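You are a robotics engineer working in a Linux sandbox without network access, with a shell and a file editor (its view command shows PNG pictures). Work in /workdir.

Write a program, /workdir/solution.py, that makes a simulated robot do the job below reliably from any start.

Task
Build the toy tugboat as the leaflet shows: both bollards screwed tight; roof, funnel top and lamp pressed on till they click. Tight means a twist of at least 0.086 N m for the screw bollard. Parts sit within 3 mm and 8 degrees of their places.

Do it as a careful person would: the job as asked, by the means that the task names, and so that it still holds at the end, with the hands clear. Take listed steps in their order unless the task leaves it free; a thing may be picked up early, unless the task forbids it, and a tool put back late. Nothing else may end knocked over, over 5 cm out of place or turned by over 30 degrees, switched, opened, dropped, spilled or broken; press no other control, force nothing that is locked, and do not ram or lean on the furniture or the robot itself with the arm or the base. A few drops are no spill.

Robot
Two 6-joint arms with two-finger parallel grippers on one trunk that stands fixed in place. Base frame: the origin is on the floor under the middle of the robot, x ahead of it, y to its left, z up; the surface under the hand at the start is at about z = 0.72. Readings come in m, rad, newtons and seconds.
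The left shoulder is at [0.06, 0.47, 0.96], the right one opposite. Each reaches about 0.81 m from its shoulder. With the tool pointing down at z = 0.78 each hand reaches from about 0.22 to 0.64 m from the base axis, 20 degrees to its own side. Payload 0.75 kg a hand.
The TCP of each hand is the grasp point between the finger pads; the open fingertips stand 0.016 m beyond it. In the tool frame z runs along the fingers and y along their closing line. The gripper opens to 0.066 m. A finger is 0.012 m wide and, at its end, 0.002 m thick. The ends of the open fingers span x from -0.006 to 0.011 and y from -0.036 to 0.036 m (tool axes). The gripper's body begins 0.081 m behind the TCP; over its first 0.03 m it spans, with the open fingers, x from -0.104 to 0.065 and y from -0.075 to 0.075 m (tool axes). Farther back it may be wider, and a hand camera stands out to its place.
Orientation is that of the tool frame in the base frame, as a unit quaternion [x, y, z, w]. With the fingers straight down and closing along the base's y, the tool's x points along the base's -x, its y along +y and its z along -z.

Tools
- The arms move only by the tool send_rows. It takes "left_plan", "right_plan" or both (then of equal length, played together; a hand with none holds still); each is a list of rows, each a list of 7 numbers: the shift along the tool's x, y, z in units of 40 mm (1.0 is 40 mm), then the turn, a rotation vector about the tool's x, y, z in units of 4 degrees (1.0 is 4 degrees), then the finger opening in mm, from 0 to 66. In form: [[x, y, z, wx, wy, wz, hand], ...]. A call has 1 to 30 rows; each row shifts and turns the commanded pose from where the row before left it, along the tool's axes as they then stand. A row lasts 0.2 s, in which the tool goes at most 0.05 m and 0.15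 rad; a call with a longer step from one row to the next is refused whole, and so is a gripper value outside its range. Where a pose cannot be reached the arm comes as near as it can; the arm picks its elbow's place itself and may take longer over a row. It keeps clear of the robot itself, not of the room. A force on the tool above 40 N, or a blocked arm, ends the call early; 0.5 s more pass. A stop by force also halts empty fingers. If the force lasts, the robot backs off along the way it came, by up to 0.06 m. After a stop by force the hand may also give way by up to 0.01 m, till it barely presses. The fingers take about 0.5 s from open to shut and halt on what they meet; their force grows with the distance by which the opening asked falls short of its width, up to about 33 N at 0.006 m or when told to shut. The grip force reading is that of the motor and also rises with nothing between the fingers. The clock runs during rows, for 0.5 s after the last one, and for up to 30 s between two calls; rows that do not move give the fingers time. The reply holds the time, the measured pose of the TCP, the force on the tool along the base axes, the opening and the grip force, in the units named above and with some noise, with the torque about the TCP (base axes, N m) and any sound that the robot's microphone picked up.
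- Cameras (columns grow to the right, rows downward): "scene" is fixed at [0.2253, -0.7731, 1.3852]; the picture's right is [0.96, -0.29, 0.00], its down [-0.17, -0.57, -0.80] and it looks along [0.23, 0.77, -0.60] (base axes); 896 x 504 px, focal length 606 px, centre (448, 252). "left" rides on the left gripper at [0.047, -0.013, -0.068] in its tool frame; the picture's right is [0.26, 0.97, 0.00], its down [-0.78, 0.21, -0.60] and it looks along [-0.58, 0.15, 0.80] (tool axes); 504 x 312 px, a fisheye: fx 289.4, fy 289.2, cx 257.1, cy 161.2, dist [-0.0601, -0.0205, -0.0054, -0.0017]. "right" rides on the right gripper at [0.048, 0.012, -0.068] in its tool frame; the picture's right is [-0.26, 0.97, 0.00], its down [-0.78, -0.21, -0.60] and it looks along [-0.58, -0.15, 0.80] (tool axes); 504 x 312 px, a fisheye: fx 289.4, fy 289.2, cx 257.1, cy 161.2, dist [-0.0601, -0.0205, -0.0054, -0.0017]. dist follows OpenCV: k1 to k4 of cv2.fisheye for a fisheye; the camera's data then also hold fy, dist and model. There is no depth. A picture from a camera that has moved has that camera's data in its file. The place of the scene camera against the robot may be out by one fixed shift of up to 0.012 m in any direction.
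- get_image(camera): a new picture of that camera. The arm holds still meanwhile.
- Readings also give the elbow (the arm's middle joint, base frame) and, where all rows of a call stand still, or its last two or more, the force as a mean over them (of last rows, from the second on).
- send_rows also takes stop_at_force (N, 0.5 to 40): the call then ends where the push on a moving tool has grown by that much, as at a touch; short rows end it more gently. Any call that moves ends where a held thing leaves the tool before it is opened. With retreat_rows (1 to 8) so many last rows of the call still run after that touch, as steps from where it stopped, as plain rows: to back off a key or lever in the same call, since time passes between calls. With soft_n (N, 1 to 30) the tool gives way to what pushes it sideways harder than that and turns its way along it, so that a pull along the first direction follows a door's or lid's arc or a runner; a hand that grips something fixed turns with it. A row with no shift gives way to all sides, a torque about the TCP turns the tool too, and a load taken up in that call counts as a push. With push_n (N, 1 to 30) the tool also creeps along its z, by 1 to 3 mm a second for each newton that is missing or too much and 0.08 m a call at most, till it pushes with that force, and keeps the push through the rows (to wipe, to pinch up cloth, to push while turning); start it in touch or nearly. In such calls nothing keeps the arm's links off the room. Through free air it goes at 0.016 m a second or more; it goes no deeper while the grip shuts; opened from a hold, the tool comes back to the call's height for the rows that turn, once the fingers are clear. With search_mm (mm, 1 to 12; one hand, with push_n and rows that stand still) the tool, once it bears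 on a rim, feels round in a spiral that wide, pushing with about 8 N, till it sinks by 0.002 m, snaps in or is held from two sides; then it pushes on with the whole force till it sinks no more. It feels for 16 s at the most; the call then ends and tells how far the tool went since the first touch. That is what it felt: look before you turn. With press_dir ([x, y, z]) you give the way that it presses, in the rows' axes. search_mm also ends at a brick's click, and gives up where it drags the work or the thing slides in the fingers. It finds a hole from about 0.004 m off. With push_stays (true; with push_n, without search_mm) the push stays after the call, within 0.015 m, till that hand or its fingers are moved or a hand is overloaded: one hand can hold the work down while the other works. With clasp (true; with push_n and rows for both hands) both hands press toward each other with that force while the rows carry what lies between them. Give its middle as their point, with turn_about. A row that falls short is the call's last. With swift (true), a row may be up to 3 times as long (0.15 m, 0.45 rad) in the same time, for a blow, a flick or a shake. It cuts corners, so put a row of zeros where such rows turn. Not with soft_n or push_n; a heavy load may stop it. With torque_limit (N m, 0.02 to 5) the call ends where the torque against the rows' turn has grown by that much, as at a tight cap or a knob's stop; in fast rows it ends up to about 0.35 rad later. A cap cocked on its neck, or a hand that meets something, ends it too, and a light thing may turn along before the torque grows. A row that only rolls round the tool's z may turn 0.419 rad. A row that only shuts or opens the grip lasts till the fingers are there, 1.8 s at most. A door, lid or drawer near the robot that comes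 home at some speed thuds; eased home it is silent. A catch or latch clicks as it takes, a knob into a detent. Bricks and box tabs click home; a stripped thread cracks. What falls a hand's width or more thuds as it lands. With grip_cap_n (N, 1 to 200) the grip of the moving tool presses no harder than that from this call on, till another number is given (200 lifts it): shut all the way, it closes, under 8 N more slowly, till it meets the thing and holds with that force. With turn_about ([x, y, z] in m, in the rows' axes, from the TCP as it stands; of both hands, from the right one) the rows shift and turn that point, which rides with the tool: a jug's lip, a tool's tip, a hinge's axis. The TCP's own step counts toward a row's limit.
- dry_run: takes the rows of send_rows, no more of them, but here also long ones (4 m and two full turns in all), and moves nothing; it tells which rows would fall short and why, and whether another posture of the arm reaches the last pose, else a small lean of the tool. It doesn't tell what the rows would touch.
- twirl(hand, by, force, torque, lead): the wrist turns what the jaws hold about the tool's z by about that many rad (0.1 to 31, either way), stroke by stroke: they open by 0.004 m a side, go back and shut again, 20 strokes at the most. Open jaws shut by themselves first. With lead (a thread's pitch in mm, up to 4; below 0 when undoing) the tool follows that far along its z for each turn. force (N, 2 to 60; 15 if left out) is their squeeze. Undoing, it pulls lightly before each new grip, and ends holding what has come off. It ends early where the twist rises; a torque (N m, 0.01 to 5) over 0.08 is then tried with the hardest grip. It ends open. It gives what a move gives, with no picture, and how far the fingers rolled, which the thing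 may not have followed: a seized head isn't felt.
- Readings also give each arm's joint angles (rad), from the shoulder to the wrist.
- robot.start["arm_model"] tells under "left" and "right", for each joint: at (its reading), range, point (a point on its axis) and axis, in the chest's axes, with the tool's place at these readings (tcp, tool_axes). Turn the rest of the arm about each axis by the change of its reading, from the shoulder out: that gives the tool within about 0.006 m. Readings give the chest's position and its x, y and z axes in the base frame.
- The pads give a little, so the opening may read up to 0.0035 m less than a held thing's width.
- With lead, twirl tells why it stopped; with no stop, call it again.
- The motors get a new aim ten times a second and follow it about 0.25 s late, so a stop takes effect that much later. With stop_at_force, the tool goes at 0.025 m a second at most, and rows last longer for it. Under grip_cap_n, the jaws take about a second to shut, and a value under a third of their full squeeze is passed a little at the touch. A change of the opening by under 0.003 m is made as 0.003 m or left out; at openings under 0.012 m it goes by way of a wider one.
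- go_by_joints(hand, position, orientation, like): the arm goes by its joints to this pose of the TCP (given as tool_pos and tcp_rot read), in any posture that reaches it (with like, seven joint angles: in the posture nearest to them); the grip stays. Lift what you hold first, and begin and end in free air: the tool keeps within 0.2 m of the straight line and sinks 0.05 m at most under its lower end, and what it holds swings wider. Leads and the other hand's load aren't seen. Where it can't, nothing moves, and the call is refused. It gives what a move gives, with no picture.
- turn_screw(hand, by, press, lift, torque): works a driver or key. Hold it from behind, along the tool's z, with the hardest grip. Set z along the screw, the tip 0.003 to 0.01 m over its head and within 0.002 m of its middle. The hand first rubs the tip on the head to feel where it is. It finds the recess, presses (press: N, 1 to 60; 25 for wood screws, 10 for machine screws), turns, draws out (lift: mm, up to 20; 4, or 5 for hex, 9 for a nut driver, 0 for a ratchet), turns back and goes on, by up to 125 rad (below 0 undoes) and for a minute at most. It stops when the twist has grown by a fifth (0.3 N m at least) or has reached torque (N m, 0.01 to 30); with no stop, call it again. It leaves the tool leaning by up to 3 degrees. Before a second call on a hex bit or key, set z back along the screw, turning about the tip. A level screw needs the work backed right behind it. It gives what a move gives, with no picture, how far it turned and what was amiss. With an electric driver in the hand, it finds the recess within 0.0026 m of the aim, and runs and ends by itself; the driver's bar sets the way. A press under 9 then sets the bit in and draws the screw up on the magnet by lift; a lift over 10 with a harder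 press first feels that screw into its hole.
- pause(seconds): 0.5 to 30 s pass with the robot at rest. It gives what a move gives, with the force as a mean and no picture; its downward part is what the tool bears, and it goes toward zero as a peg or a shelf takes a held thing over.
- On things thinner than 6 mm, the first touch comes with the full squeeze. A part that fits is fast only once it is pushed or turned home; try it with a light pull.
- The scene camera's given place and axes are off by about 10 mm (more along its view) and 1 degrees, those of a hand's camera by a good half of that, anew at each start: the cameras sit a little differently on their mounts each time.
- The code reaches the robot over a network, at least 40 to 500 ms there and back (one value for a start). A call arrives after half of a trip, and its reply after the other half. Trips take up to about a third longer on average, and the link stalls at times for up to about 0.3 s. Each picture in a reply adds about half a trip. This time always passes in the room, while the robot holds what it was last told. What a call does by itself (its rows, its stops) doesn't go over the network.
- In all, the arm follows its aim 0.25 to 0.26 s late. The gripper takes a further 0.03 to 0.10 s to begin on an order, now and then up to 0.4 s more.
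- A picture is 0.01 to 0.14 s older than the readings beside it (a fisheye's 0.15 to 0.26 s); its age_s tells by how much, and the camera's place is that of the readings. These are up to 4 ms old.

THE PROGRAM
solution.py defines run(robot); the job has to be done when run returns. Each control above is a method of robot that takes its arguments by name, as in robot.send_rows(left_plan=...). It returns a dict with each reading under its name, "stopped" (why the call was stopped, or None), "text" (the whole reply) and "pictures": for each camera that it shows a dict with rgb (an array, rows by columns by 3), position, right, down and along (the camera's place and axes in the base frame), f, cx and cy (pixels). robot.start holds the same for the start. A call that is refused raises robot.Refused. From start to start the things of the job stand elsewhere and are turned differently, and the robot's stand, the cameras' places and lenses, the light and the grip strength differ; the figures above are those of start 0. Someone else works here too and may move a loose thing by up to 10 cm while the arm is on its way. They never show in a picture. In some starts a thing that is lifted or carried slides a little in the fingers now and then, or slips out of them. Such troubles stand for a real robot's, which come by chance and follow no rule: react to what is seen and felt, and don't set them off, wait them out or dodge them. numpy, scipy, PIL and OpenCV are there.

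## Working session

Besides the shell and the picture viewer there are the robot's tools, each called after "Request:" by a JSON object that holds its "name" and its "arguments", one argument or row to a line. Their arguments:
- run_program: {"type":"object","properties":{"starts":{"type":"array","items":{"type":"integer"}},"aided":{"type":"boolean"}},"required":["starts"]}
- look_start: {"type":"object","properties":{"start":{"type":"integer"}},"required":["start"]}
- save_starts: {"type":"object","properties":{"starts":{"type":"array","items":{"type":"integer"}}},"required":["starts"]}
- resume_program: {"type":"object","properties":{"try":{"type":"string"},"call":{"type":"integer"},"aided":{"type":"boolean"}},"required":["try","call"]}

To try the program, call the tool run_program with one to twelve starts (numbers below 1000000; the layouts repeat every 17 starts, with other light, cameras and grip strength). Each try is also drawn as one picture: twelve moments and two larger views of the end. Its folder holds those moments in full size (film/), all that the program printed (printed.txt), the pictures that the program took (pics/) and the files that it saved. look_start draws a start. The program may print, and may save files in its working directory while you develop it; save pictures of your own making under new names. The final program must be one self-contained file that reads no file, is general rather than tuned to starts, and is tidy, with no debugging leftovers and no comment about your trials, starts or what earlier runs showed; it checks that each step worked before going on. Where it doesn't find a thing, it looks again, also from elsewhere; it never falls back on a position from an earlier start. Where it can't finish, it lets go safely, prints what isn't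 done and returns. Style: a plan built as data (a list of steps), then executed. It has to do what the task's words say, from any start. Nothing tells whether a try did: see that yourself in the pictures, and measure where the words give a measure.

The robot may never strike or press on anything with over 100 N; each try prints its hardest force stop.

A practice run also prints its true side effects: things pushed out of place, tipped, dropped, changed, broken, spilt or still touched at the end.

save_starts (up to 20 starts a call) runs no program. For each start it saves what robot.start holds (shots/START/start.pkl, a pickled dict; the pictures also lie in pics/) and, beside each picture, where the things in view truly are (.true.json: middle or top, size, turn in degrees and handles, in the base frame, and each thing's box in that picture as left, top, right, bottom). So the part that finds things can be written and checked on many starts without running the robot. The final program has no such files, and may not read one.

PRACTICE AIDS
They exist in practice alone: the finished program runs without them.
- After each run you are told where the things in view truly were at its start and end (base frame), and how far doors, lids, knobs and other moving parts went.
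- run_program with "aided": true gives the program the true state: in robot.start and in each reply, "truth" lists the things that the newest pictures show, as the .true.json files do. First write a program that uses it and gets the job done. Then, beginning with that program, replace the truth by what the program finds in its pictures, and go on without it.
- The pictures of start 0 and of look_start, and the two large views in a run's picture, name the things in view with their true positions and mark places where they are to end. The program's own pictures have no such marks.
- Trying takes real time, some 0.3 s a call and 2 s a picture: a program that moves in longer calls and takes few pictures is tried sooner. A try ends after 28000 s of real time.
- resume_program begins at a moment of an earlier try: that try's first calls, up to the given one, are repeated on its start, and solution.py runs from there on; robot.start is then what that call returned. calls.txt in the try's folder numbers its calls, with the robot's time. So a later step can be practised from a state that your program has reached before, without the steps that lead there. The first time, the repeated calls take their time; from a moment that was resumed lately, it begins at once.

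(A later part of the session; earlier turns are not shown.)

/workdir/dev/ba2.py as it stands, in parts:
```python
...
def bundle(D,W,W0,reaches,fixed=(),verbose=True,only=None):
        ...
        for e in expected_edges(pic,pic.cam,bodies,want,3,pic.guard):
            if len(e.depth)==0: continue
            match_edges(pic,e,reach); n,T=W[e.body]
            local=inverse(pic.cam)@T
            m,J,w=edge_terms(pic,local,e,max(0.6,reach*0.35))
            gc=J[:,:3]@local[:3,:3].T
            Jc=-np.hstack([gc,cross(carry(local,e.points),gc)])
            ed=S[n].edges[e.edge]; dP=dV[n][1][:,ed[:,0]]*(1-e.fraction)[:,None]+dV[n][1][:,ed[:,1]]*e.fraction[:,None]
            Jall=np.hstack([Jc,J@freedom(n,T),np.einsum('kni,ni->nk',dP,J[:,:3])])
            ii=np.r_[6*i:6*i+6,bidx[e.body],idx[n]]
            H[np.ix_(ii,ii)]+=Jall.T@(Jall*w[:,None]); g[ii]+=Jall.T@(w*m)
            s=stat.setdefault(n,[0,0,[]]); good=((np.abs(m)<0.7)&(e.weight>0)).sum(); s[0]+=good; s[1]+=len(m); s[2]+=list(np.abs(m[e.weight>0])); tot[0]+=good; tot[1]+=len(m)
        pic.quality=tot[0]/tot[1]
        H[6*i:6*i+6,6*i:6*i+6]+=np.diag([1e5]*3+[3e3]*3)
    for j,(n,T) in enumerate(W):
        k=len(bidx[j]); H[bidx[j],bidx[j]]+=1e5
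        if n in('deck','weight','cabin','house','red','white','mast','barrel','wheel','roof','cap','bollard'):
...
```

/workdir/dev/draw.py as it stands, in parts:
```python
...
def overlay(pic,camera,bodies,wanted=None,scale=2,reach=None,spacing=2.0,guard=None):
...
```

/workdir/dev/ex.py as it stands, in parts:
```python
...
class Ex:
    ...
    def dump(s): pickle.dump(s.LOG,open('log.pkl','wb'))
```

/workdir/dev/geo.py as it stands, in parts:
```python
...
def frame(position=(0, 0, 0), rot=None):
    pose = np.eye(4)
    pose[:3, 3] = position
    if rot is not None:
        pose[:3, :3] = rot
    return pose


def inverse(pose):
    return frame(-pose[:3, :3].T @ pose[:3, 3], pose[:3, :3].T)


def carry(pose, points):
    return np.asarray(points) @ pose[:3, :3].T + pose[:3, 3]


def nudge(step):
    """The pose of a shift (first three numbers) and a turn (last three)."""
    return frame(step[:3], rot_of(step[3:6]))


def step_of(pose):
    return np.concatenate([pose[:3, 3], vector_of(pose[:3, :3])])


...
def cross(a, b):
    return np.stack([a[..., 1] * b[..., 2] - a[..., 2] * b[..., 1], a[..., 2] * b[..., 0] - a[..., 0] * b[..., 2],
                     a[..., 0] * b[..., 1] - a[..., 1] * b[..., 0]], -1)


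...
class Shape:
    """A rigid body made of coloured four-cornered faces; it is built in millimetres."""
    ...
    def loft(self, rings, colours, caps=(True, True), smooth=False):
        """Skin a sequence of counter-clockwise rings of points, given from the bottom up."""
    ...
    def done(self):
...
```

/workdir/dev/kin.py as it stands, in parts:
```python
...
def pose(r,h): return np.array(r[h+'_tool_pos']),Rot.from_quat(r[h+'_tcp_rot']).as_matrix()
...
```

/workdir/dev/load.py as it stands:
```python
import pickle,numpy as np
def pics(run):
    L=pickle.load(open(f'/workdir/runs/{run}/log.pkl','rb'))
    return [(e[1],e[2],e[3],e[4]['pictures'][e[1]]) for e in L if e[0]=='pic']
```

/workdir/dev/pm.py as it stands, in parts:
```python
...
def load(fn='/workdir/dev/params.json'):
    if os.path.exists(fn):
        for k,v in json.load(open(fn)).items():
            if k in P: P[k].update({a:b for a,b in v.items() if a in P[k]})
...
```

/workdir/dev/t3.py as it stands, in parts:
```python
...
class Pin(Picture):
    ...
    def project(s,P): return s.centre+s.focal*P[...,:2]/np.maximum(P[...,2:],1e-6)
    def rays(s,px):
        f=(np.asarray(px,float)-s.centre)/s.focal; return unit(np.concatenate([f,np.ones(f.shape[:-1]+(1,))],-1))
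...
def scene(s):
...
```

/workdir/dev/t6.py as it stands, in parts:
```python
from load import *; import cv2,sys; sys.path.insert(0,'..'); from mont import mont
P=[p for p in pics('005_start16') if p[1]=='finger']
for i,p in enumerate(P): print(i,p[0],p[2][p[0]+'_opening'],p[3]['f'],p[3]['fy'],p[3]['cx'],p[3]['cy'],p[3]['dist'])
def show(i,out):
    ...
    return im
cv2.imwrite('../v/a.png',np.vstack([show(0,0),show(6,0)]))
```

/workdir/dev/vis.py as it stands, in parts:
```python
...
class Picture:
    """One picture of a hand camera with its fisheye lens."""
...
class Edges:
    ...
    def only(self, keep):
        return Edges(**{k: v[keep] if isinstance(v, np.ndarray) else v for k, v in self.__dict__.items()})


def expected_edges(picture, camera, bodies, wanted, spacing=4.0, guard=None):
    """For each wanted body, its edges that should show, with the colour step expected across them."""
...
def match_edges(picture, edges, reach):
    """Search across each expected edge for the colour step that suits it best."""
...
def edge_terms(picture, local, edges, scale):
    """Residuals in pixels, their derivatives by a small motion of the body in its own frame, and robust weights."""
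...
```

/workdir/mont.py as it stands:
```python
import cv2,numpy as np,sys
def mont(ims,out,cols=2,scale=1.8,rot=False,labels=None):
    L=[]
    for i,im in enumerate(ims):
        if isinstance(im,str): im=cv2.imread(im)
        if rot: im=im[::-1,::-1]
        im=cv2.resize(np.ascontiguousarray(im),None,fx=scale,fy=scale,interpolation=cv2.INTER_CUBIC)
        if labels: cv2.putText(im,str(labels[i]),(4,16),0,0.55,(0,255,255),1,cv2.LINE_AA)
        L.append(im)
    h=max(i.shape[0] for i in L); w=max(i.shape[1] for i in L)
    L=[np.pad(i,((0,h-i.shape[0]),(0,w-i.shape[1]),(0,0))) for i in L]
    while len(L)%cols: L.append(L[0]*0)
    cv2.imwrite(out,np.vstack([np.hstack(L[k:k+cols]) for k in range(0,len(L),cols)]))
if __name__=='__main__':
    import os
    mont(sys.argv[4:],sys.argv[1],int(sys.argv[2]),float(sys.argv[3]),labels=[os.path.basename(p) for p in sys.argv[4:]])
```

View /workdir/v/a.png

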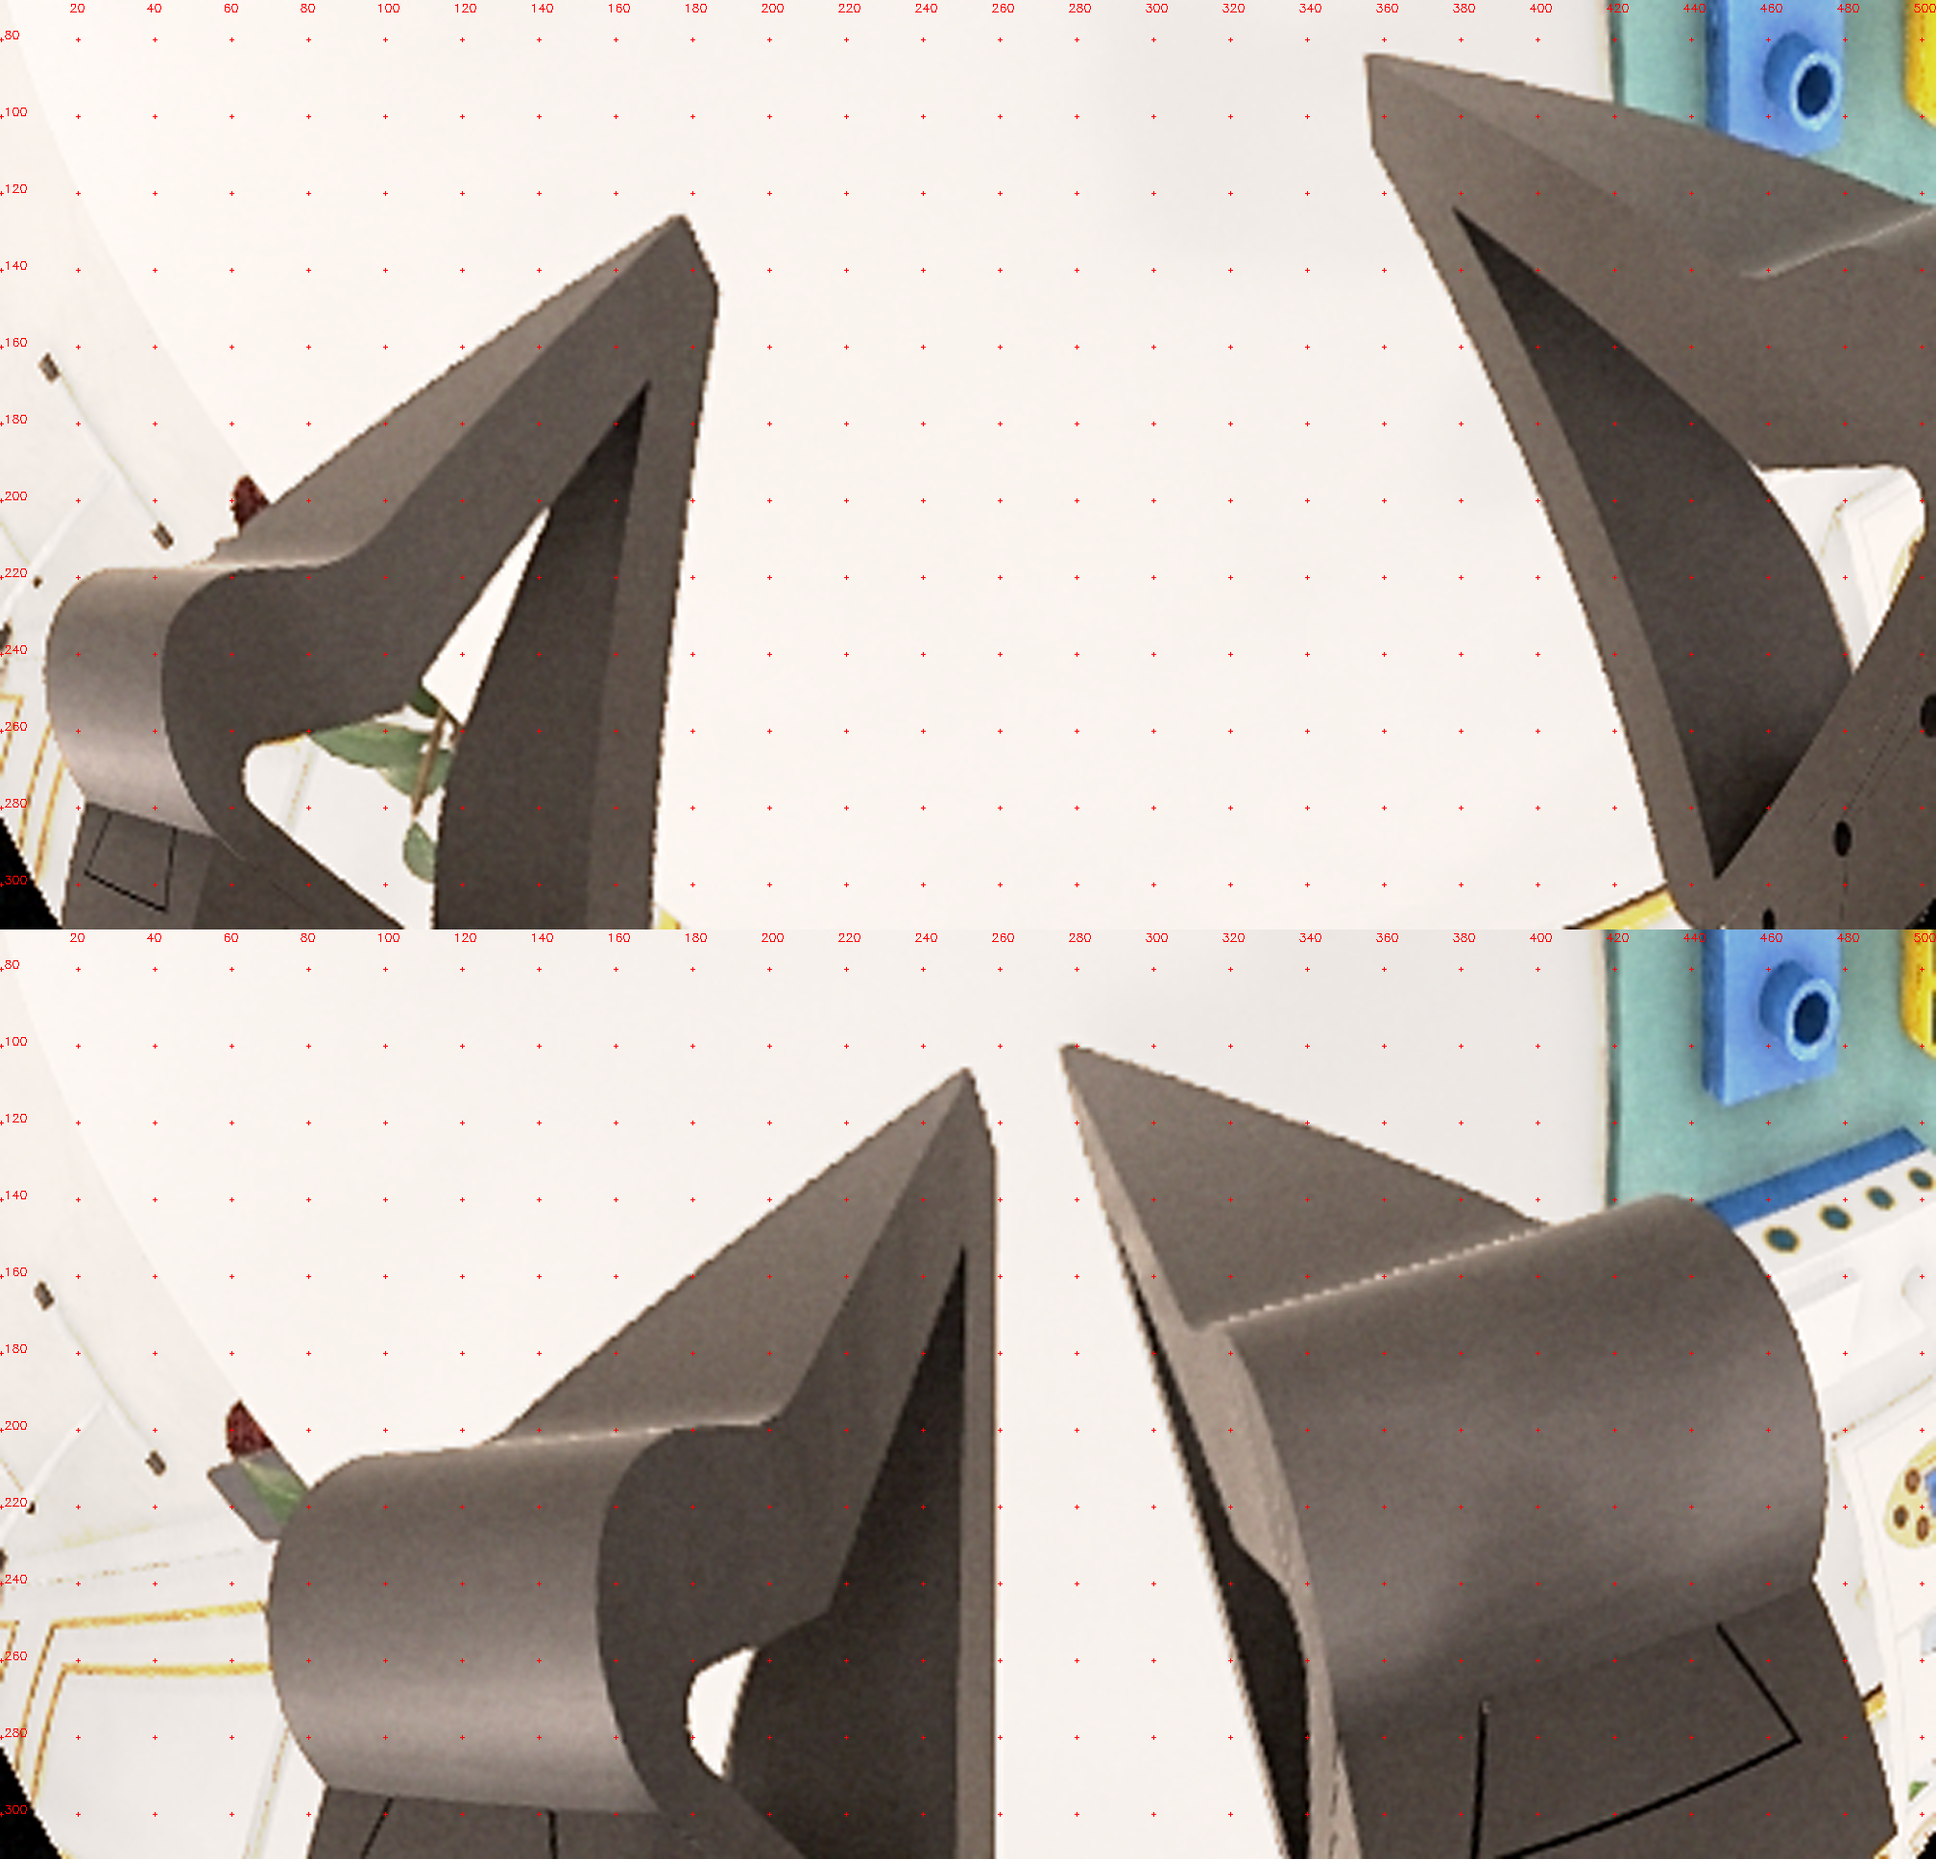

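```bash
cd /workdir/dev; cat > t7.py <<'E'
from load import *; from vis import *; import kin, pickle
from scipy.optimize import least_squares
np.set_printoptions(linewidth=200,suppress=True)
P=[p for p in pics('005_start16') if p[1]=='finger']
pic=Picture(P[0][3]); M0=inverse(frame(*kin.pose(P[0][2],'right')))@pic.given
print(step_of(M0)); Mk=M0@nudge(np.r_[np.array([-3.73,2.54,-8.41])*MM,np.radians([-0.7,-0.21,0.04])])
obs=[('A',-1,65.9,178.1,125.9),('B',-1,65.9,186.8,144.7),('C',-1,65.9,169.1,167.9),('D',-1,65.9,107.9,252),('E',-1,65.9,90.9,214.1),('F',-1,65.9,55.7,287.4),('G',-1,65.9,21.7,278.4),
('A',1,65.9,355,84),('B',1,65.9,356.8,107.7),('C',1,65.9,377.6,122.9),
('A',-1,8,252.7,106.1),('B',-1,8,259.1,127.2),('C',-1,8,250.6,151.7),('D',-1,8,215.6,246.8),('E',-1,8,201.5,196.9),('F',-1,8,172.4,299.8),('G',-1,8,85,292.6),('A',1,8,275.5,100.2),('E',1,8,311.3,174),('G',1,8,471.7,239.6)]
names='ABCDEFG'
def res(x):
    M=Mk@nudge(x[:6]*[MM,MM,MM,.01745,.01745,.01745]); X=x[6:].reshape(-1,3); r=[]
    for n,s,g,u,v in obs:
        p=X[names.index(n)]; r+=list(pic.project(carry(inverse(M),np.array([p[0],s*(p[1]+g/2),p[2]])*MM))-(u,v))
    return np.r_[r,x[:6]*0.05]
s=least_squares(res,np.r_[np.zeros(6),np.tile([0,0,-10],7)]); print(s.x[:6].round(2),'\n',s.x[6:].reshape(-1,3).round(2),'\n',s.fun.round(1))
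M=Mk@nudge(s.x[:6]*[MM,MM,MM,.01745,.01745,.01745]); pickle.dump(M,open('M16.pkl','wb')); print(step_of(M))
for st in range(17):
    d=pickle.load(open(f'../shots/{st}/start.pkl','rb'))
    print(st,[(d['pictures'][h]['f'],d['pictures'][h]['cx'],d['pictures'][h]['dist'][0],(step_of(inverse(frame(*kin.pose(d,h)))@Picture(d['pictures'][h]).given)*1000).round(1)) for h in('left','right')])
E
python t7.py
```

```text
[ 0.0472392   0.01301321 -0.06710092 -0.44889582 -0.58128655  1.75835156]
[-1.    0.21  0.16  0.    0.08 -0.11] 
 [[  7.9    0.16  15.81]
 [ -1.06  -0.05  15.36]
 [  0.96   2.4   -0.97]
 [  8.27   6.76 -41.9 ]
 [ 18.52   6.03 -38.15]
 [ 19.17   7.36 -59.47]
 [ 18.56  27.   -59.16]] 
 [-0.2 -0.8  0.1 -0.   0.2  0.4  0.   1.8 -0.   0.2 -0.   0.2  0.5 -0.2 -0.1  0.7  0.2 -0.5  0.5  0.9 -0.3 -0.2  0.3  0.3 -0.1 -1.4 -0.2 -1.4 -0.1 -0.9  0.  -0.1 -0.5  0.4 -0.   0.4  0.2  0.7 -0.3
 -0.2 -0.   0.   0.   0.   0.  -0. ]
[ 0.05107008  0.00912823 -0.07536516 -0.45500169 -0.5940342   1.75524172]
0 [(289.4, 257.1, np.float64(-0.0601), array([  47.6,  -12.5,  -67.7, -542.5, -420.3, 1265. ])), (289.4, 257.1, np.float64(-0.0601), array([  48.1,   12.7,  -67. , -448.7, -582.7, 1760. ]))]
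1 [(289.4, 257.1, np.float64(-0.0601), array([  47.5,  -12.5,  -67.1, -544.3, -418. , 1263.1])), (289.4, 257.1, np.float64(-0.0601), array([  48. ,   12.5,  -67. , -448.8, -580.7, 1758.6]))]
2 [(289.4, 257.1, np.float64(-0.0601), array([  47.8,  -13.1,  -67.4, -544.3, -419.3, 1261.5])), (289.4, 257.1, np.float64(-0.0601), array([  47. ,   12.4,  -66.8, -449.7, -582.2, 1756.2]))]
3 [(289.4, 257.1, np.float64(-0.0601), array([  47.4,  -12.7,  -67.4, -546.1, -419.2, 1264.7])), (289.4, 257.1, np.float64(-0.0601), array([  46.9,   12.4,  -66.6, -451.1, -581.1, 1759.5]))]
4 [(289.4, 257.1, np.float64(-0.0601), array([  47.8,  -12.3,  -67.3, -545.5, -419.4, 1264. ])), (289.4, 257.1, np.float64(-0.0601), array([  47.8,   12.7,  -67.2, -449.1, -581.2, 1757.5]))]
5 [(289.4, 257.1, np.float64(-0.0601), array([  47.5,  -12.7,  -67.3, -543.1, -418.6, 1262.4])), (289.4, 257.1, np.float64(-0.0601), array([  47. ,   12.3,  -67. , -449.7, -579.8, 1758.3]))]
6 [(289.4, 257.1, np.float64(-0.0601), array([  47.4,  -12.1,  -67.4, -546.3, -418.9, 1266.1])), (289.4, 257.1, np.float64(-0.0601), array([  47.8,   13.1,  -66.7, -447.8, -583.4, 1761. ]))]
7 [(289.4, 257.1, np.float64(-0.0601), array([  47.5,  -12.8,  -67.3, -543.6, -418.4, 1265.8])), (289.4, 257.1, np.float64(-0.0601), array([  47.3,   12.5,  -67.3, -446.7, -581.9, 1760.9]))]
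8 [(289.4, 257.1, np.float64(-0.0601), array([  47.1,  -12.7,  -67.5, -542.9, -418.7, 1262.8])), (289.4, 257.1, np.float64(-0.0601), array([  46.9,   13. ,  -67.3, -447. , -583.6, 1760.6]))]
9 [(289.4, 257.1, np.float64(-0.0601), array([  47.4,  -12.6,  -67.3, -542.6, -416.3, 1262.8])), (289.4, 257.1, np.float64(-0.0601), array([  47.4,   12.7,  -67.2, -447.3, -579. , 1757. ]))]
10 [(289.4, 257.1, np.float64(-0.0601), array([  47.3,  -12.7,  -67.3, -542.4, -420.6, 1265.2])), (289.4, 257.1, np.float64(-0.0601), array([  47.1,   12.6,  -67.1, -448.3, -583.2, 1761. ]))]
11 [(289.4, 257.1, np.float64(-0.0601), array([  47.6,  -12.8,  -67.3, -544.4, -419.3, 1263.4])), (289.4, 257.1, np.float64(-0.0601), array([  47.3,   12.2,  -66.9, -448.6, -581. , 1759.5]))]
12 [(289.4, 257.1, np.float64(-0.0601), array([  47.6,  -12.8,  -67.1, -544. , -422.2, 1262.9])), (289.4, 257.1, np.float64(-0.0601), array([  47.4,   11.9,  -67.2, -450. , -583.6, 1759.8]))]
13 [(289.4, 257.1, np.float64(-0.0601), array([  47.5,  -12.6,  -67.6, -544.1, -417.5, 1263.6])), (289.4, 257.1, np.float64(-0.0601), array([  47.2,   13.1,  -66.8, -449.4, -581.6, 1758.7]))]
14 [(289.4, 257.1, np.float64(-0.0601), array([  47.5,  -12.6,  -67.3, -543.7, -417.7, 1261.8])), (289.4, 257.1, np.float64(-0.0601), array([  47.4,   13.1,  -66.6, -448.1, -581.8, 1758.6]))]
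15 [(289.4, 257.1, np.float64(-0.0601), array([  47.7,  -12.6,  -67.4, -543.5, -419.7, 1263.4])), (289.4, 257.1, np.float64(-0.0601), array([  48.2,   12.5,  -67.2, -449.3, -583. , 1758.7]))]
16 [(289.4, 257.1, np.float64(-0.0601), array([  47.2,  -12.5,  -67.5, -545.7, -418.7, 1263.7])), (289.4, 257.1, np.float64(-0.0601), array([  47.6,   12.9,  -67.2, -449.1, -581.3, 1758.9]))]
```

```bash
cd /workdir/dev; cat > t8.py <<'E'
from load import *; from vis import *; import kin, pickle
np.set_printoptions(linewidth=200,suppress=True)
P=[p for p in pics('005_start16') if p[1]=='finger']
pic=Picture(P[0][3]); M=pickle.load(open('M16.pkl','rb'))
def px(x,y,low): return np.array([x*0.25714-0.375,(y-941*low)*0.25714-0.375+70])
def onplane(p,n,d):
    r=M[:3,:3]@pic.rays(p); o=M[:3,3]*1000; return o+r*(d-o@n)/(r@n)
def inner(pts,s,g,low):
    for x,y in pts:
        X=onplane(px(x,y,low),np.array([0,s,0.112]),g/2+0.112*15.8); print('  ',(X[0].round(1),(s*X[1]-g/2).round(1),X[2].round(1)),end='')
    print()
np.set_printoptions(legacy='1.25')
inner([(785,1436),(740,1444),(700,1448),(660,1460),(630,1485),(612,1530),(605,1600),(608,1680),(625,1760),(650,1810),(672,1836)],-1,8,1)
inner([(355,562),(300,574),(250,580),(200,597),(172,630),(163,690),(175,760),(218,847)],-1,65.9,0)
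inner([(728,292),(700,480),(680,680),(660,920)],-1,65.9,0)
inner([(1389,148),(1560,480),(1690,905),(1715,938)],1,65.9,0)
inner([(1382,56),(1560,150),(1740,262)],1,65.9,0)
for x,y in [(686,218),(500,345),(300,492)]: print(onplane(px(x,y,0),np.array([1,0,10.62/53.96]),7.9+15.81*10.62/53.96).round(1)*[1,-1,1]-[0,32.95,0])
for x,y in [(1088,1058),(1300,1130),(1565,1240)]: print(onplane(px(x,y,1),np.array([1,0,10.62/53.96]),7.9+15.81*10.62/53.96).round(1)-[0,4,0])
E
python t8.py
```

```text
   (18.4, 6.1, -38.3)   (21.4, 6.4, -41.7)   (23.8, 6.7, -44.2)   (25.7, 7.0, -46.7)   (26.7, 7.2, -48.9)   (26.7, 7.5, -51.0)   (25.6, 7.7, -53.4)   (24.0, 8.0, -55.7)   (21.7, 8.2, -57.6)   (19.4, 8.3, -58.5)   (17.6, 8.3, -58.7)
   (18.5, 6.0, -38.1)   (21.5, 6.5, -41.9)   (24.2, 6.8, -44.9)   (26.5, 7.2, -48.2)   (27.0, 7.5, -51.1)   (25.8, 7.8, -54.1)   (23.3, 8.1, -56.8)   (18.5, 8.4, -59.1)
   (-1.1, 0.0, 15.4)   (-8.6, 2.2, -3.5)   (-15.8, 4.1, -20.8)   (-23.2, 6.4, -40.9)
   (-1.6, -0.0, 15.9)   (-12.9, 3.9, -19.2)   (-27.8, 7.6, -52.3)   (-25.6, 8.1, -56.6)
   (8.4, 0.1, 15.2)   (14.7, 3.6, -16.4)   (18.4, 5.8, -36.0)
[ 7.9   0.95 15.7 ]
[12.4  10.95 -7.1 ]
[ 16.3   20.75 -26.9 ]
[ 7.9  1.6 15.8]
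[ 13.7  15.  -13.4]
[ 17.9  24.3 -35.2]
```

```bash
cd /workdir/dev; cat > t9.py <<'E'
from load import *; from draw import *; import kin, pickle, sys; sys.path.insert(0,'..'); from mont import mont
np.set_printoptions(linewidth=200,suppress=True,legacy='1.25')
P=[p for p in pics('005_start16') if p[1]=='finger']
F=dict(z=15.8,a=-1.2,b=7.9,sa=0.39,sb=0.197,i=0.0,si=0.112,o=1.3,so=0.455,top=27,i2=7.5,h0=21.5,h1=24.2,h2=26.5,h3=27,h4=25.8,h5=23.3,h6=18.8,h7=18.8)
def finger(p,s):
    rings=[]
    for k,z in enumerate([p['z'],-38,-42,-45,-48,-51,-54,-57,-59,-81]):
        d=15.8-z; a=p['a']-p['sa']*min(d,68); b=p['b']+p['sb']*d if k<2 else p[f'h{k-2}']
        i=p['i']+p['si']*d if k<3 else p['i']+p['si']*57.8+(p['i2']-6.5)*min(1,(-42-z)/17); o=p['o']+p['so']*d if k<2 else p['top']
        y0,y1=(i,o) if s>0 else (-o,-i)
        rings.append(np.array([(a,y0,z),(b,y0,z),(b,y1,z),(a,y1,z)]))
    return Shape().loft(rings[::-1],'finger')
kinm={'right':[-3.73,2.54,-8.41,-0.7,-0.21,0.04],'left':[6.96,-0.96,9.32,-0.46,-0.06,1.24]}
nom={'right':nudge(np.array([0.0476,0.0126,-0.0676,-0.44904,-0.58338,1.75911])),'left':nudge(np.array([0.0476,-0.0126,-0.0676,-0.54501,-0.4185,1.26277]))}
U=np.array([MM]*3+[np.pi/180]*3)
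Mk={h:nom[h]@nudge(np.array(kinm[h])*U) for h in nom}; M=dict(Mk); M['right']=pickle.load(open('M16.pkl','rb'))
D=[(p[0],Picture(p[3]),p[2][p[0]+'_opening']) for p in P if p[2][p[0]+'_opening']>0.004]
ks=list(F)
for reach in (12,8,6,4,3,3,2,2):
    S={s:finger(F,s).done() for s in(-1,1)}
    dV={s:np.array([(np.array(finger({**F,k:F[k]+0.001},s).vertices)*MM-S[s].vertices)/0.001 for k in ks]) for s in S}
    N=12+len(ks); H=np.zeros((N,N)); g=np.zeros(N); ms=[]
    for h,pic,o in D:
        bodies=[(S[s],frame((0,s*o/2,0))) for s in(-1,1)]; c=6*(h=='left')
        for e in expected_edges(pic,M[h],bodies,(0,1),2):
            e=e.only(e.border); s=2*e.body-1; match_edges(pic,e,reach); local=inverse(M[h])@bodies[e.body][1]
            m,J,w=edge_terms(pic,local,e,max(0.6,reach*0.35)); gc=J[:,:3]@local[:3,:3].T; Jc=-np.hstack([gc,cross(carry(local,e.points),gc)])
            ed=S[s].edges[e.edge]; dP=dV[s][:,ed[:,0]]*(1-e.fraction)[:,None]+dV[s][:,ed[:,1]]*e.fraction[:,None]
            Ja=np.hstack([Jc,np.einsum('kni,ni->nk',dP,J[:,:3])]); ii=np.r_[c:c+6,12:N]
            H[np.ix_(ii,ii)]+=Ja.T@(Ja*w[:,None]); g[ii]+=Ja.T@(w*m); ms+=list(np.abs(m[e.weight>0]))
    for h in M:
        c=6*(h=='left'); W=np.diag(1/(U*[1,1,1,.3,.3,.3])**2)*3; H[c:c+6,c:c+6]+=W; g[c:c+6]+=W@step_of(inverse(Mk[h])@M[h])
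    H[12:,12:]+=np.eye(len(ks))*1
    x=-np.linalg.solve(H,g)
    for h in M: M[h]=M[h]@nudge(x[6*(h=='left'):][:6])
    for k,v in zip(ks,x[12:]): F[k]+=v
    print(reach,np.median(ms),np.mean(np.array(ms)<0.7),[(step_of(M[h]@inverse(Mk[h]))/U).round(2) for h in M])
print({k:round(v,3) for k,v in F.items()})
pickle.dump((F,M),open('finger.pkl','wb'))
S={s:finger(F,s).done() for s in(-1,1)}
mont([overlay(pic,M[h],[(S[s],frame((0,s*o/2,0))) for s in(-1,1)],reach=2,scale=3) for h,pic,o in [D[i] for i in(0,5,8,13)]],'../v/a.png',2,0.65)
E
python t9.py
```

```text
12 0.9983986285769396 0.3148913478202906 [array([-0.4 , -0.29,  0.58, -0.13,  0.03, -0.16]), array([-0.28, -0.12,  0.32, -0.03,  0.15, -1.18])]
8 0.18510249630951428 0.9217557251908397 [array([-0.25, -0.27,  0.56, -0.15, -0.01, -0.13]), array([-0.15, -0.11,  0.26, -0.01,  0.05, -1.21])]
6 0.16652294852785376 0.9299319727891157 [array([-0.14, -0.26,  0.55, -0.14,  0.  , -0.12]), array([-0.04, -0.11,  0.22, -0.02,  0.05, -1.21])]
4 0.16041283647225324 0.9351978171896317 [array([-0.06, -0.26,  0.55, -0.14,  0.02, -0.11]), array([ 0.03, -0.11,  0.24, -0.02,  0.04, -1.21])]
3 0.14655699046341342 0.9587555301841016 [array([-0.01, -0.26,  0.59, -0.14,  0.03, -0.11]), array([ 0.06, -0.11,  0.33, -0.02,  0.04, -1.21])]
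3 0.14807084775720813 0.9428215422954451 [array([ 0.04, -0.26,  0.68, -0.14,  0.05, -0.11]), array([ 0.08, -0.1 ,  0.5 , -0.04,  0.05, -1.21])]
2 0.14665951334936553 0.943245843067198 [array([ 0.06, -0.26,  0.71, -0.13,  0.04, -0.11]), array([ 0.11, -0.1 ,  0.5 , -0.03,  0.04, -1.2 ])]
2 0.1441590166396607 0.9418636613523914 [array([ 0.07, -0.26,  0.72, -0.13,  0.04, -0.11]), array([ 0.13, -0.1 ,  0.5 , -0.03,  0.04, -1.2 ])]
{'z': 15.883, 'a': -1.362, 'b': 8.548, 'sa': 0.358, 'sb': 0.2, 'i': -0.05, 'si': 0.1, 'o': 1.807, 'so': 0.442, 'top': 27.073, 'i2': 8.08, 'h0': 24.198, 'h1': 26.371, 'h2': 27.143, 'h3': 27.02, 'h4': 25.811, 'h5': 23.625, 'h6': 19.124, 'h7': 19.178}
```

View /workdir/v/a.png

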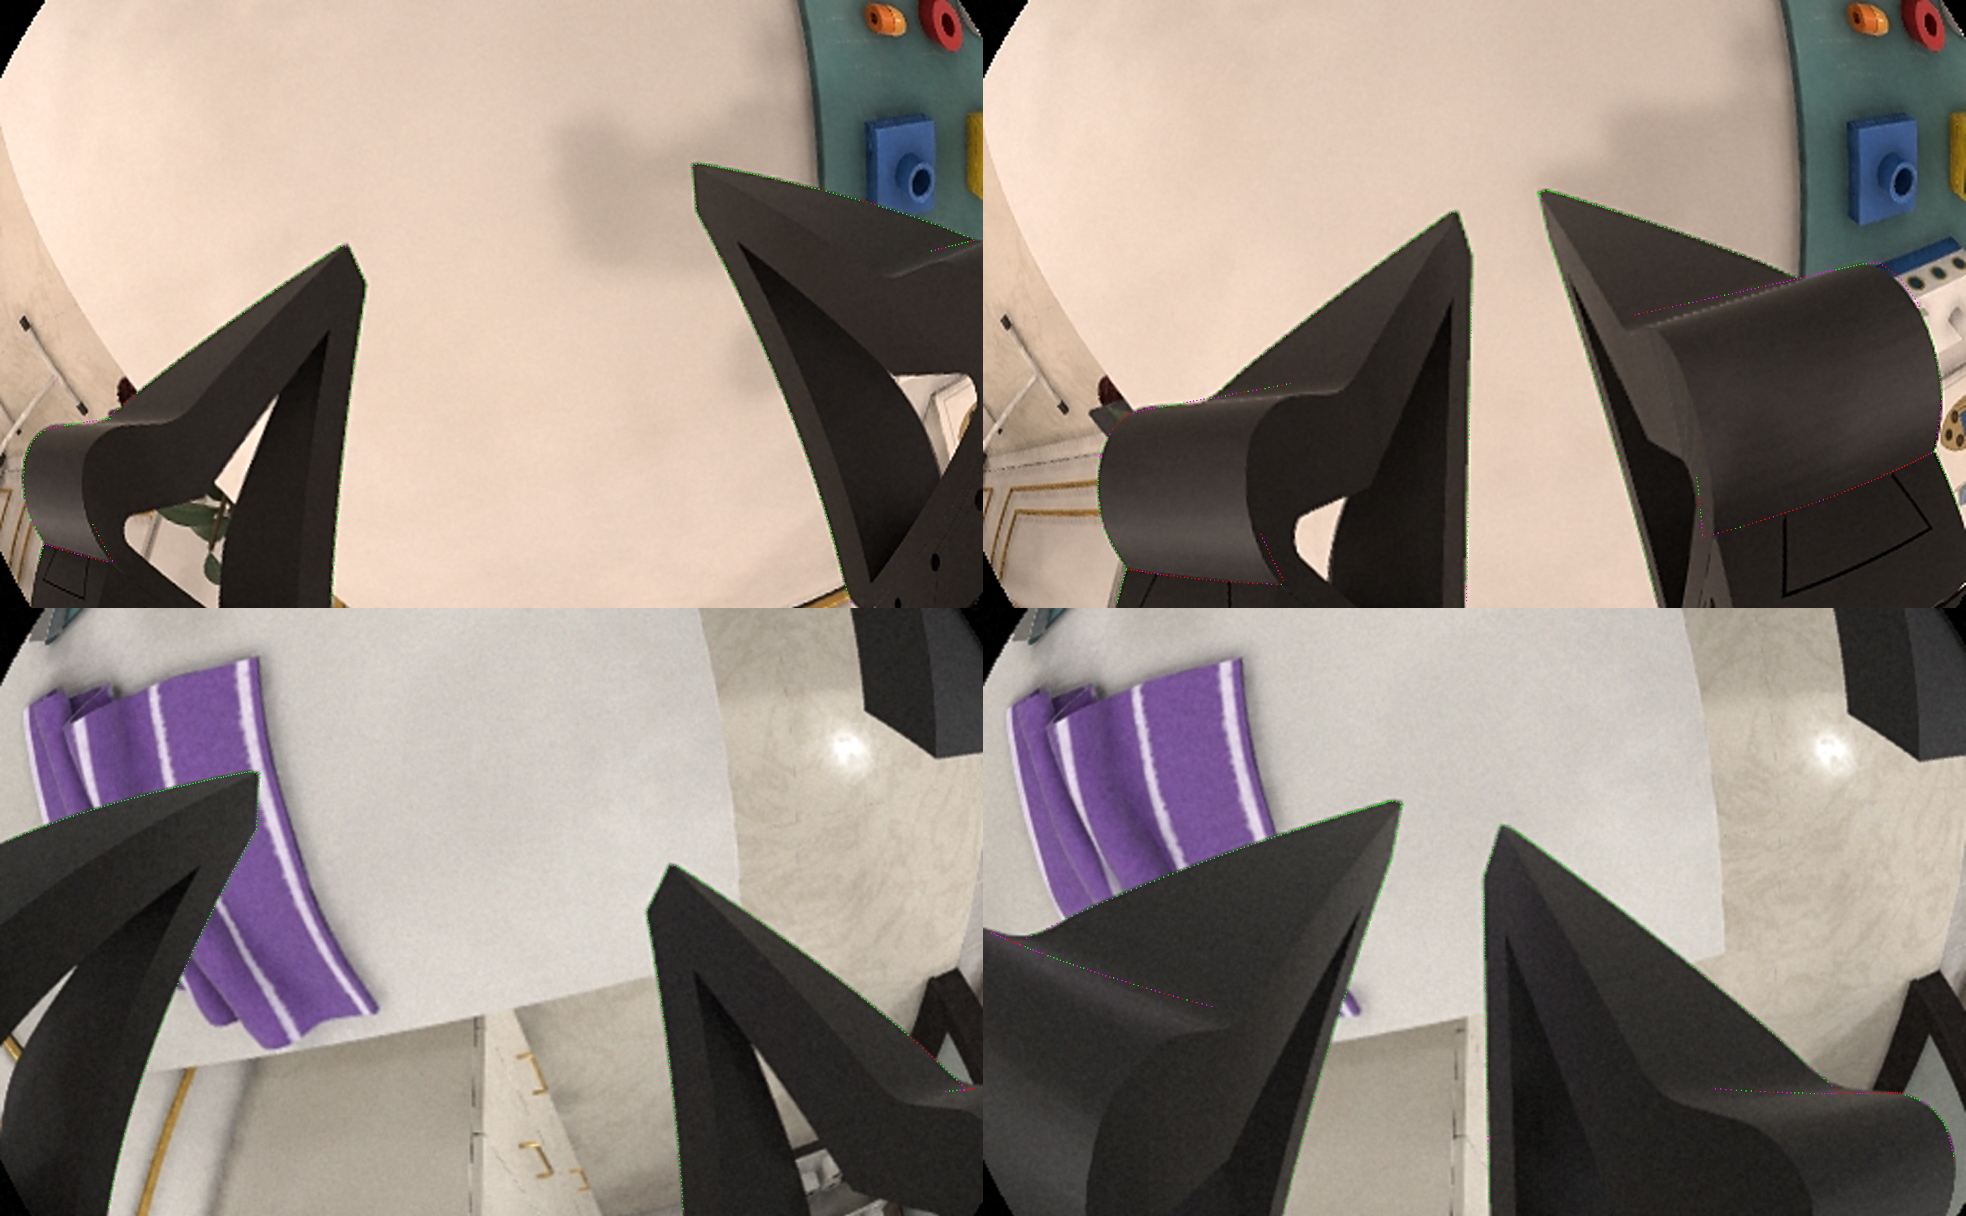

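```bash
cd /workdir; python -c "
import cv2,numpy as np
from mont import mont
P='runs/005_start16/pics/'
ims=[cv2.imread(P+x+'_scene.png') for x in ['052','055','058','061','065','068','071','074']]
mont([(255*(i/255.)**0.6).astype(np.uint8) for i in ims],'v/a.png',2,1)
"; ls runs/005_start16/film
```

```text
00_0s.png
01_18s.png
02_43s.png
03_62s.png
04_73s.png
05_87s.png
06_101s.png
07_127s.png
08_149s.png
09_176s.png
10_221s.png
11_246s.png
```

View /workdir/v/a.png

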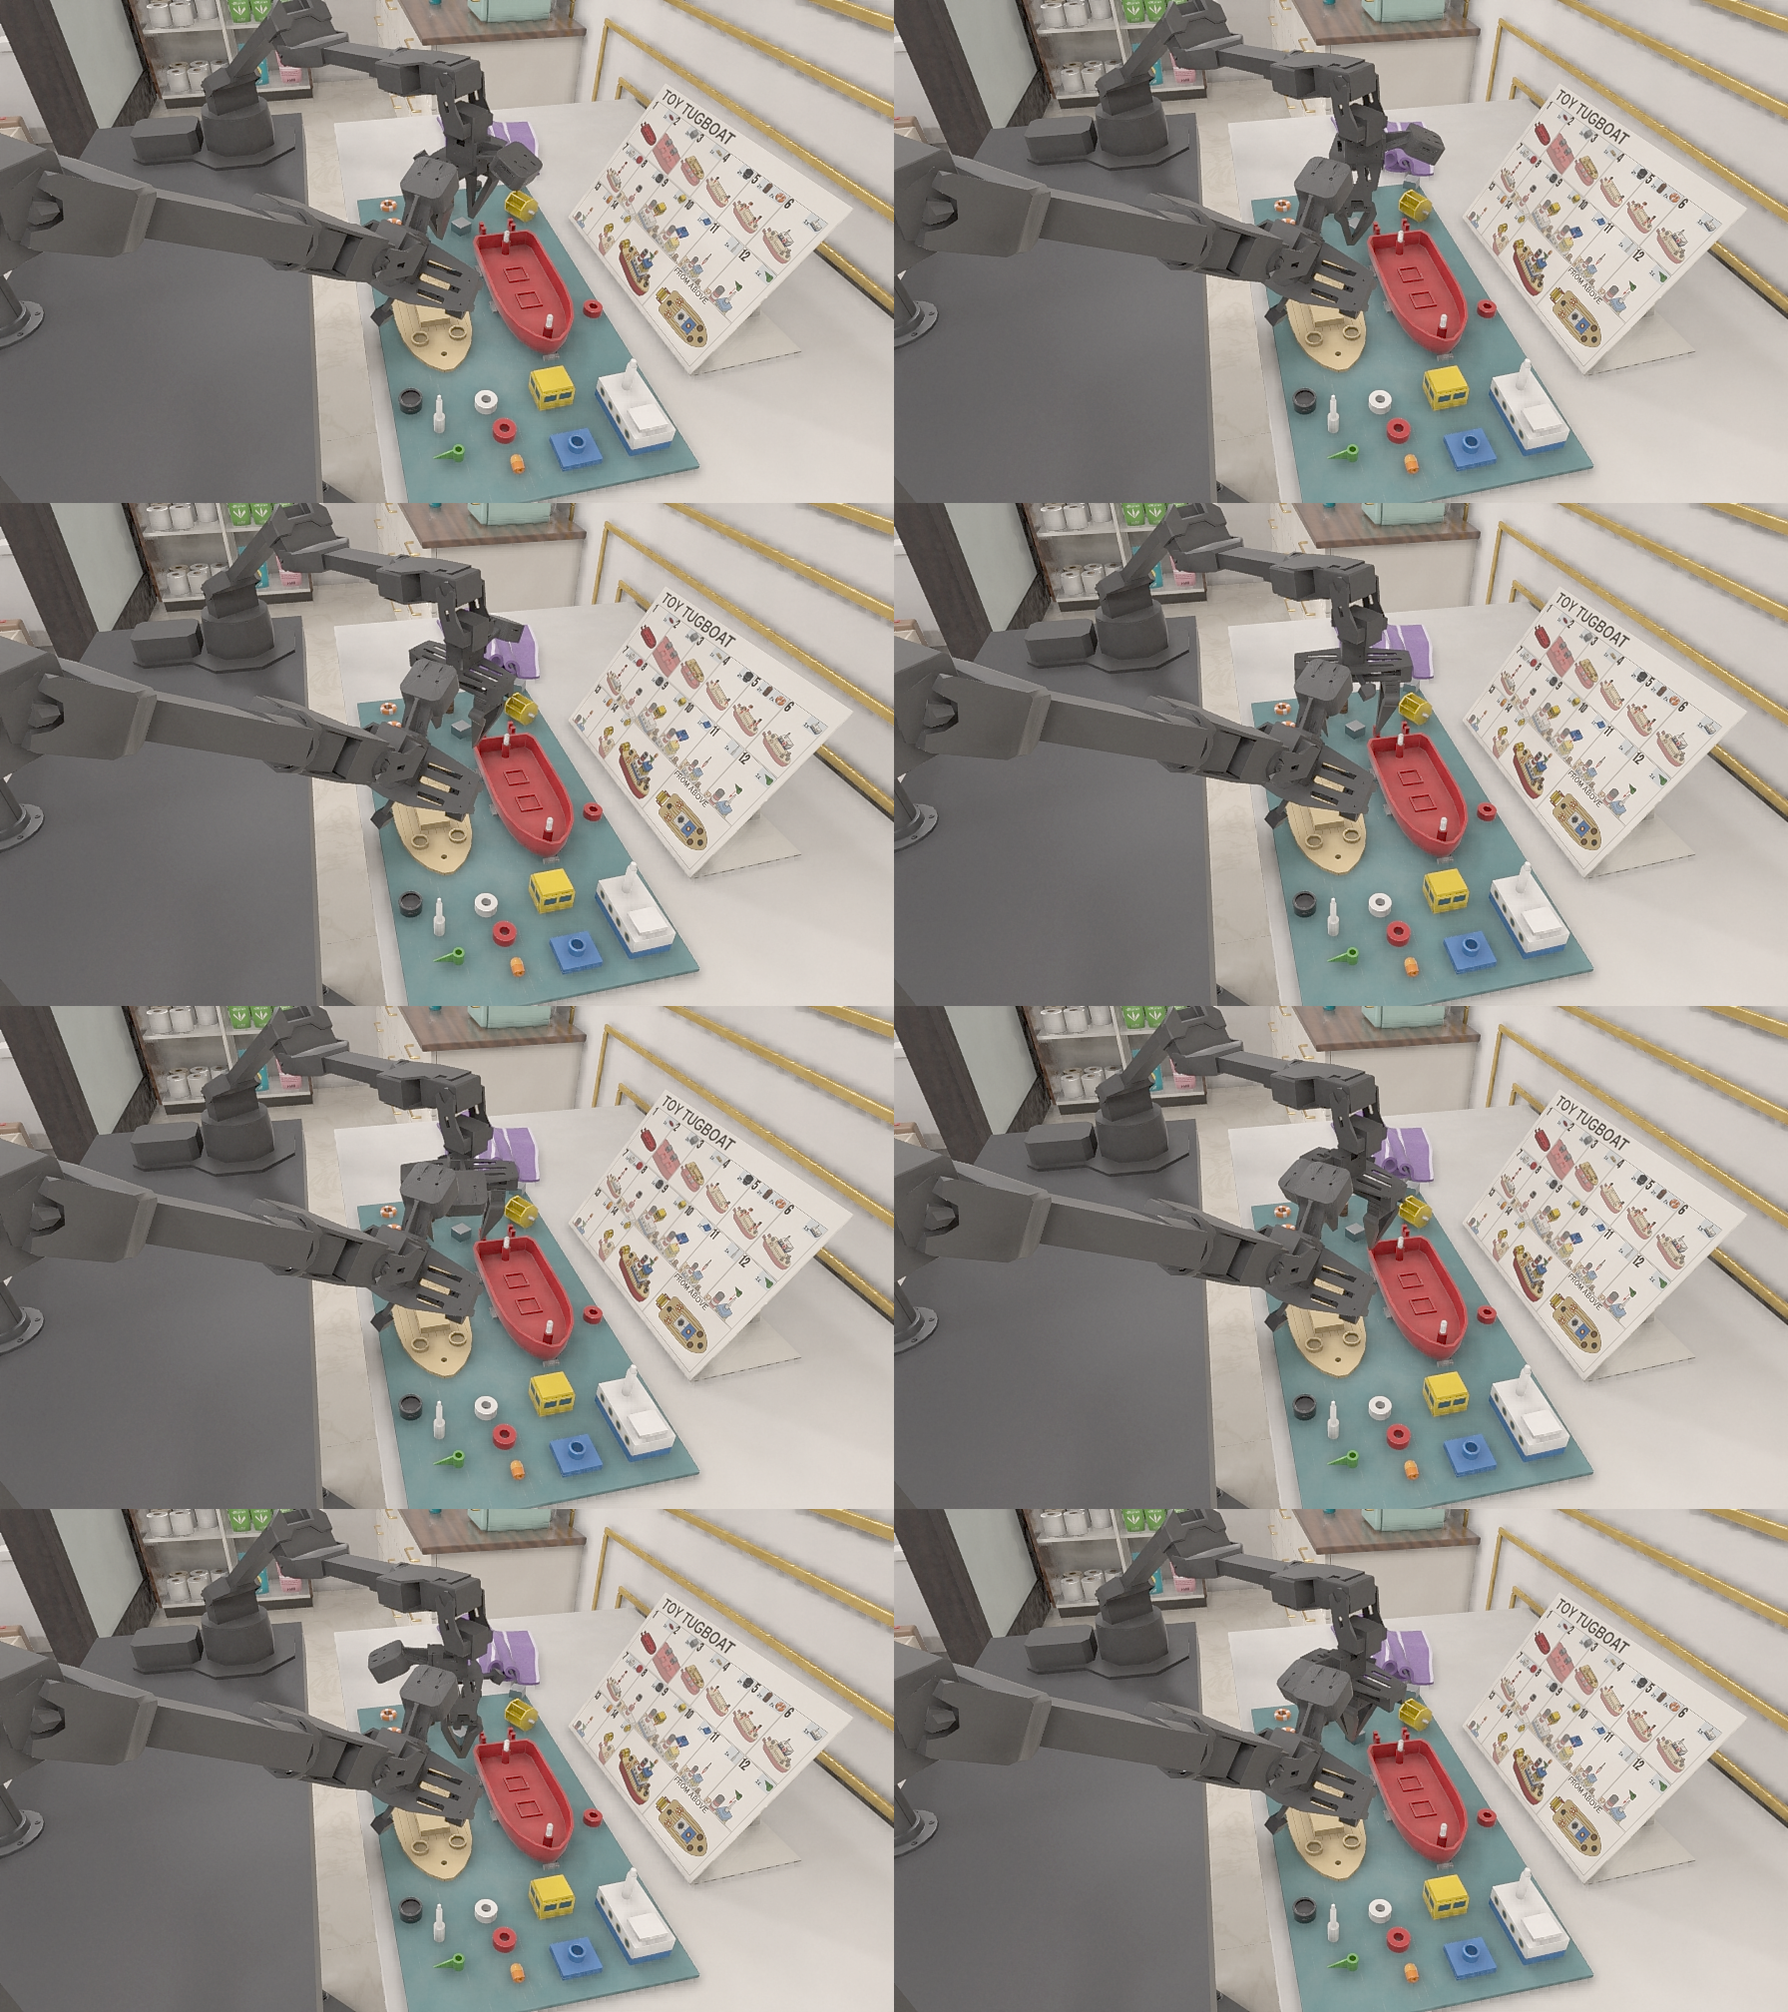

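```bash
cd /workdir/dev; cat > t10.py <<'E'
from t3 import *
import kin
from load import *
pic,cam,deck=scene(16)
L=pickle.load(open('../runs/005_start16/log.pkl','rb'))
E=[e for e in L if e[0]=='pic' and e[1]=='scene']
BOX=[((-22,22),(-75,75),(-125,-81)),((-106,-55),(-23,23),(-140,-84)),((-60,-20),(-18,18),(-150,-110)),((36,68),(-28,2),(-92,-62)),((20,50),(-20,0),(-115,-88)),((-28,28),(-30,30),(-200,-125))]
ims=[]
for e,h in [(E[1],'left'),(E[3],'left'),(E[6],'left'),(E[0],'left'),(E[2],'left'),(E[0],'right')]:
    rgb=e[4]['pictures']['scene']['rgb']; T=frame(*kin.pose(e[3],h))
    c=pic.project(carry(inverse(cam)@T,[0,0,-0.09])).astype(int); w=100; s=3
    im=(255*(rgb[c[1]-w:c[1]+w,c[0]-w:c[0]+w,::-1]/255.)**0.5).astype(np.uint8); im=cv2.resize(im,None,fx=s,fy=s,interpolation=cv2.INTER_CUBIC)
    for b in BOX+[((-1,8),(-34,34),(15,16))]:
        sh=Shape().box(*b,'red').done(); V=sh.vertices*[1,1 if h=='left' else -1,1]
        u=(pic.project(carry(inverse(cam)@T,V))-c+w+0.5)*s
        for a,b_ in sh.edges: cv2.line(im,tuple(u[a].astype(int)),tuple(u[b_].astype(int)),(0,255,0),1,cv2.LINE_AA)
    ims.append(im)
mont(ims,'../v/a.png',3,1)
E
python t10.py
```

```text
(no output)
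```

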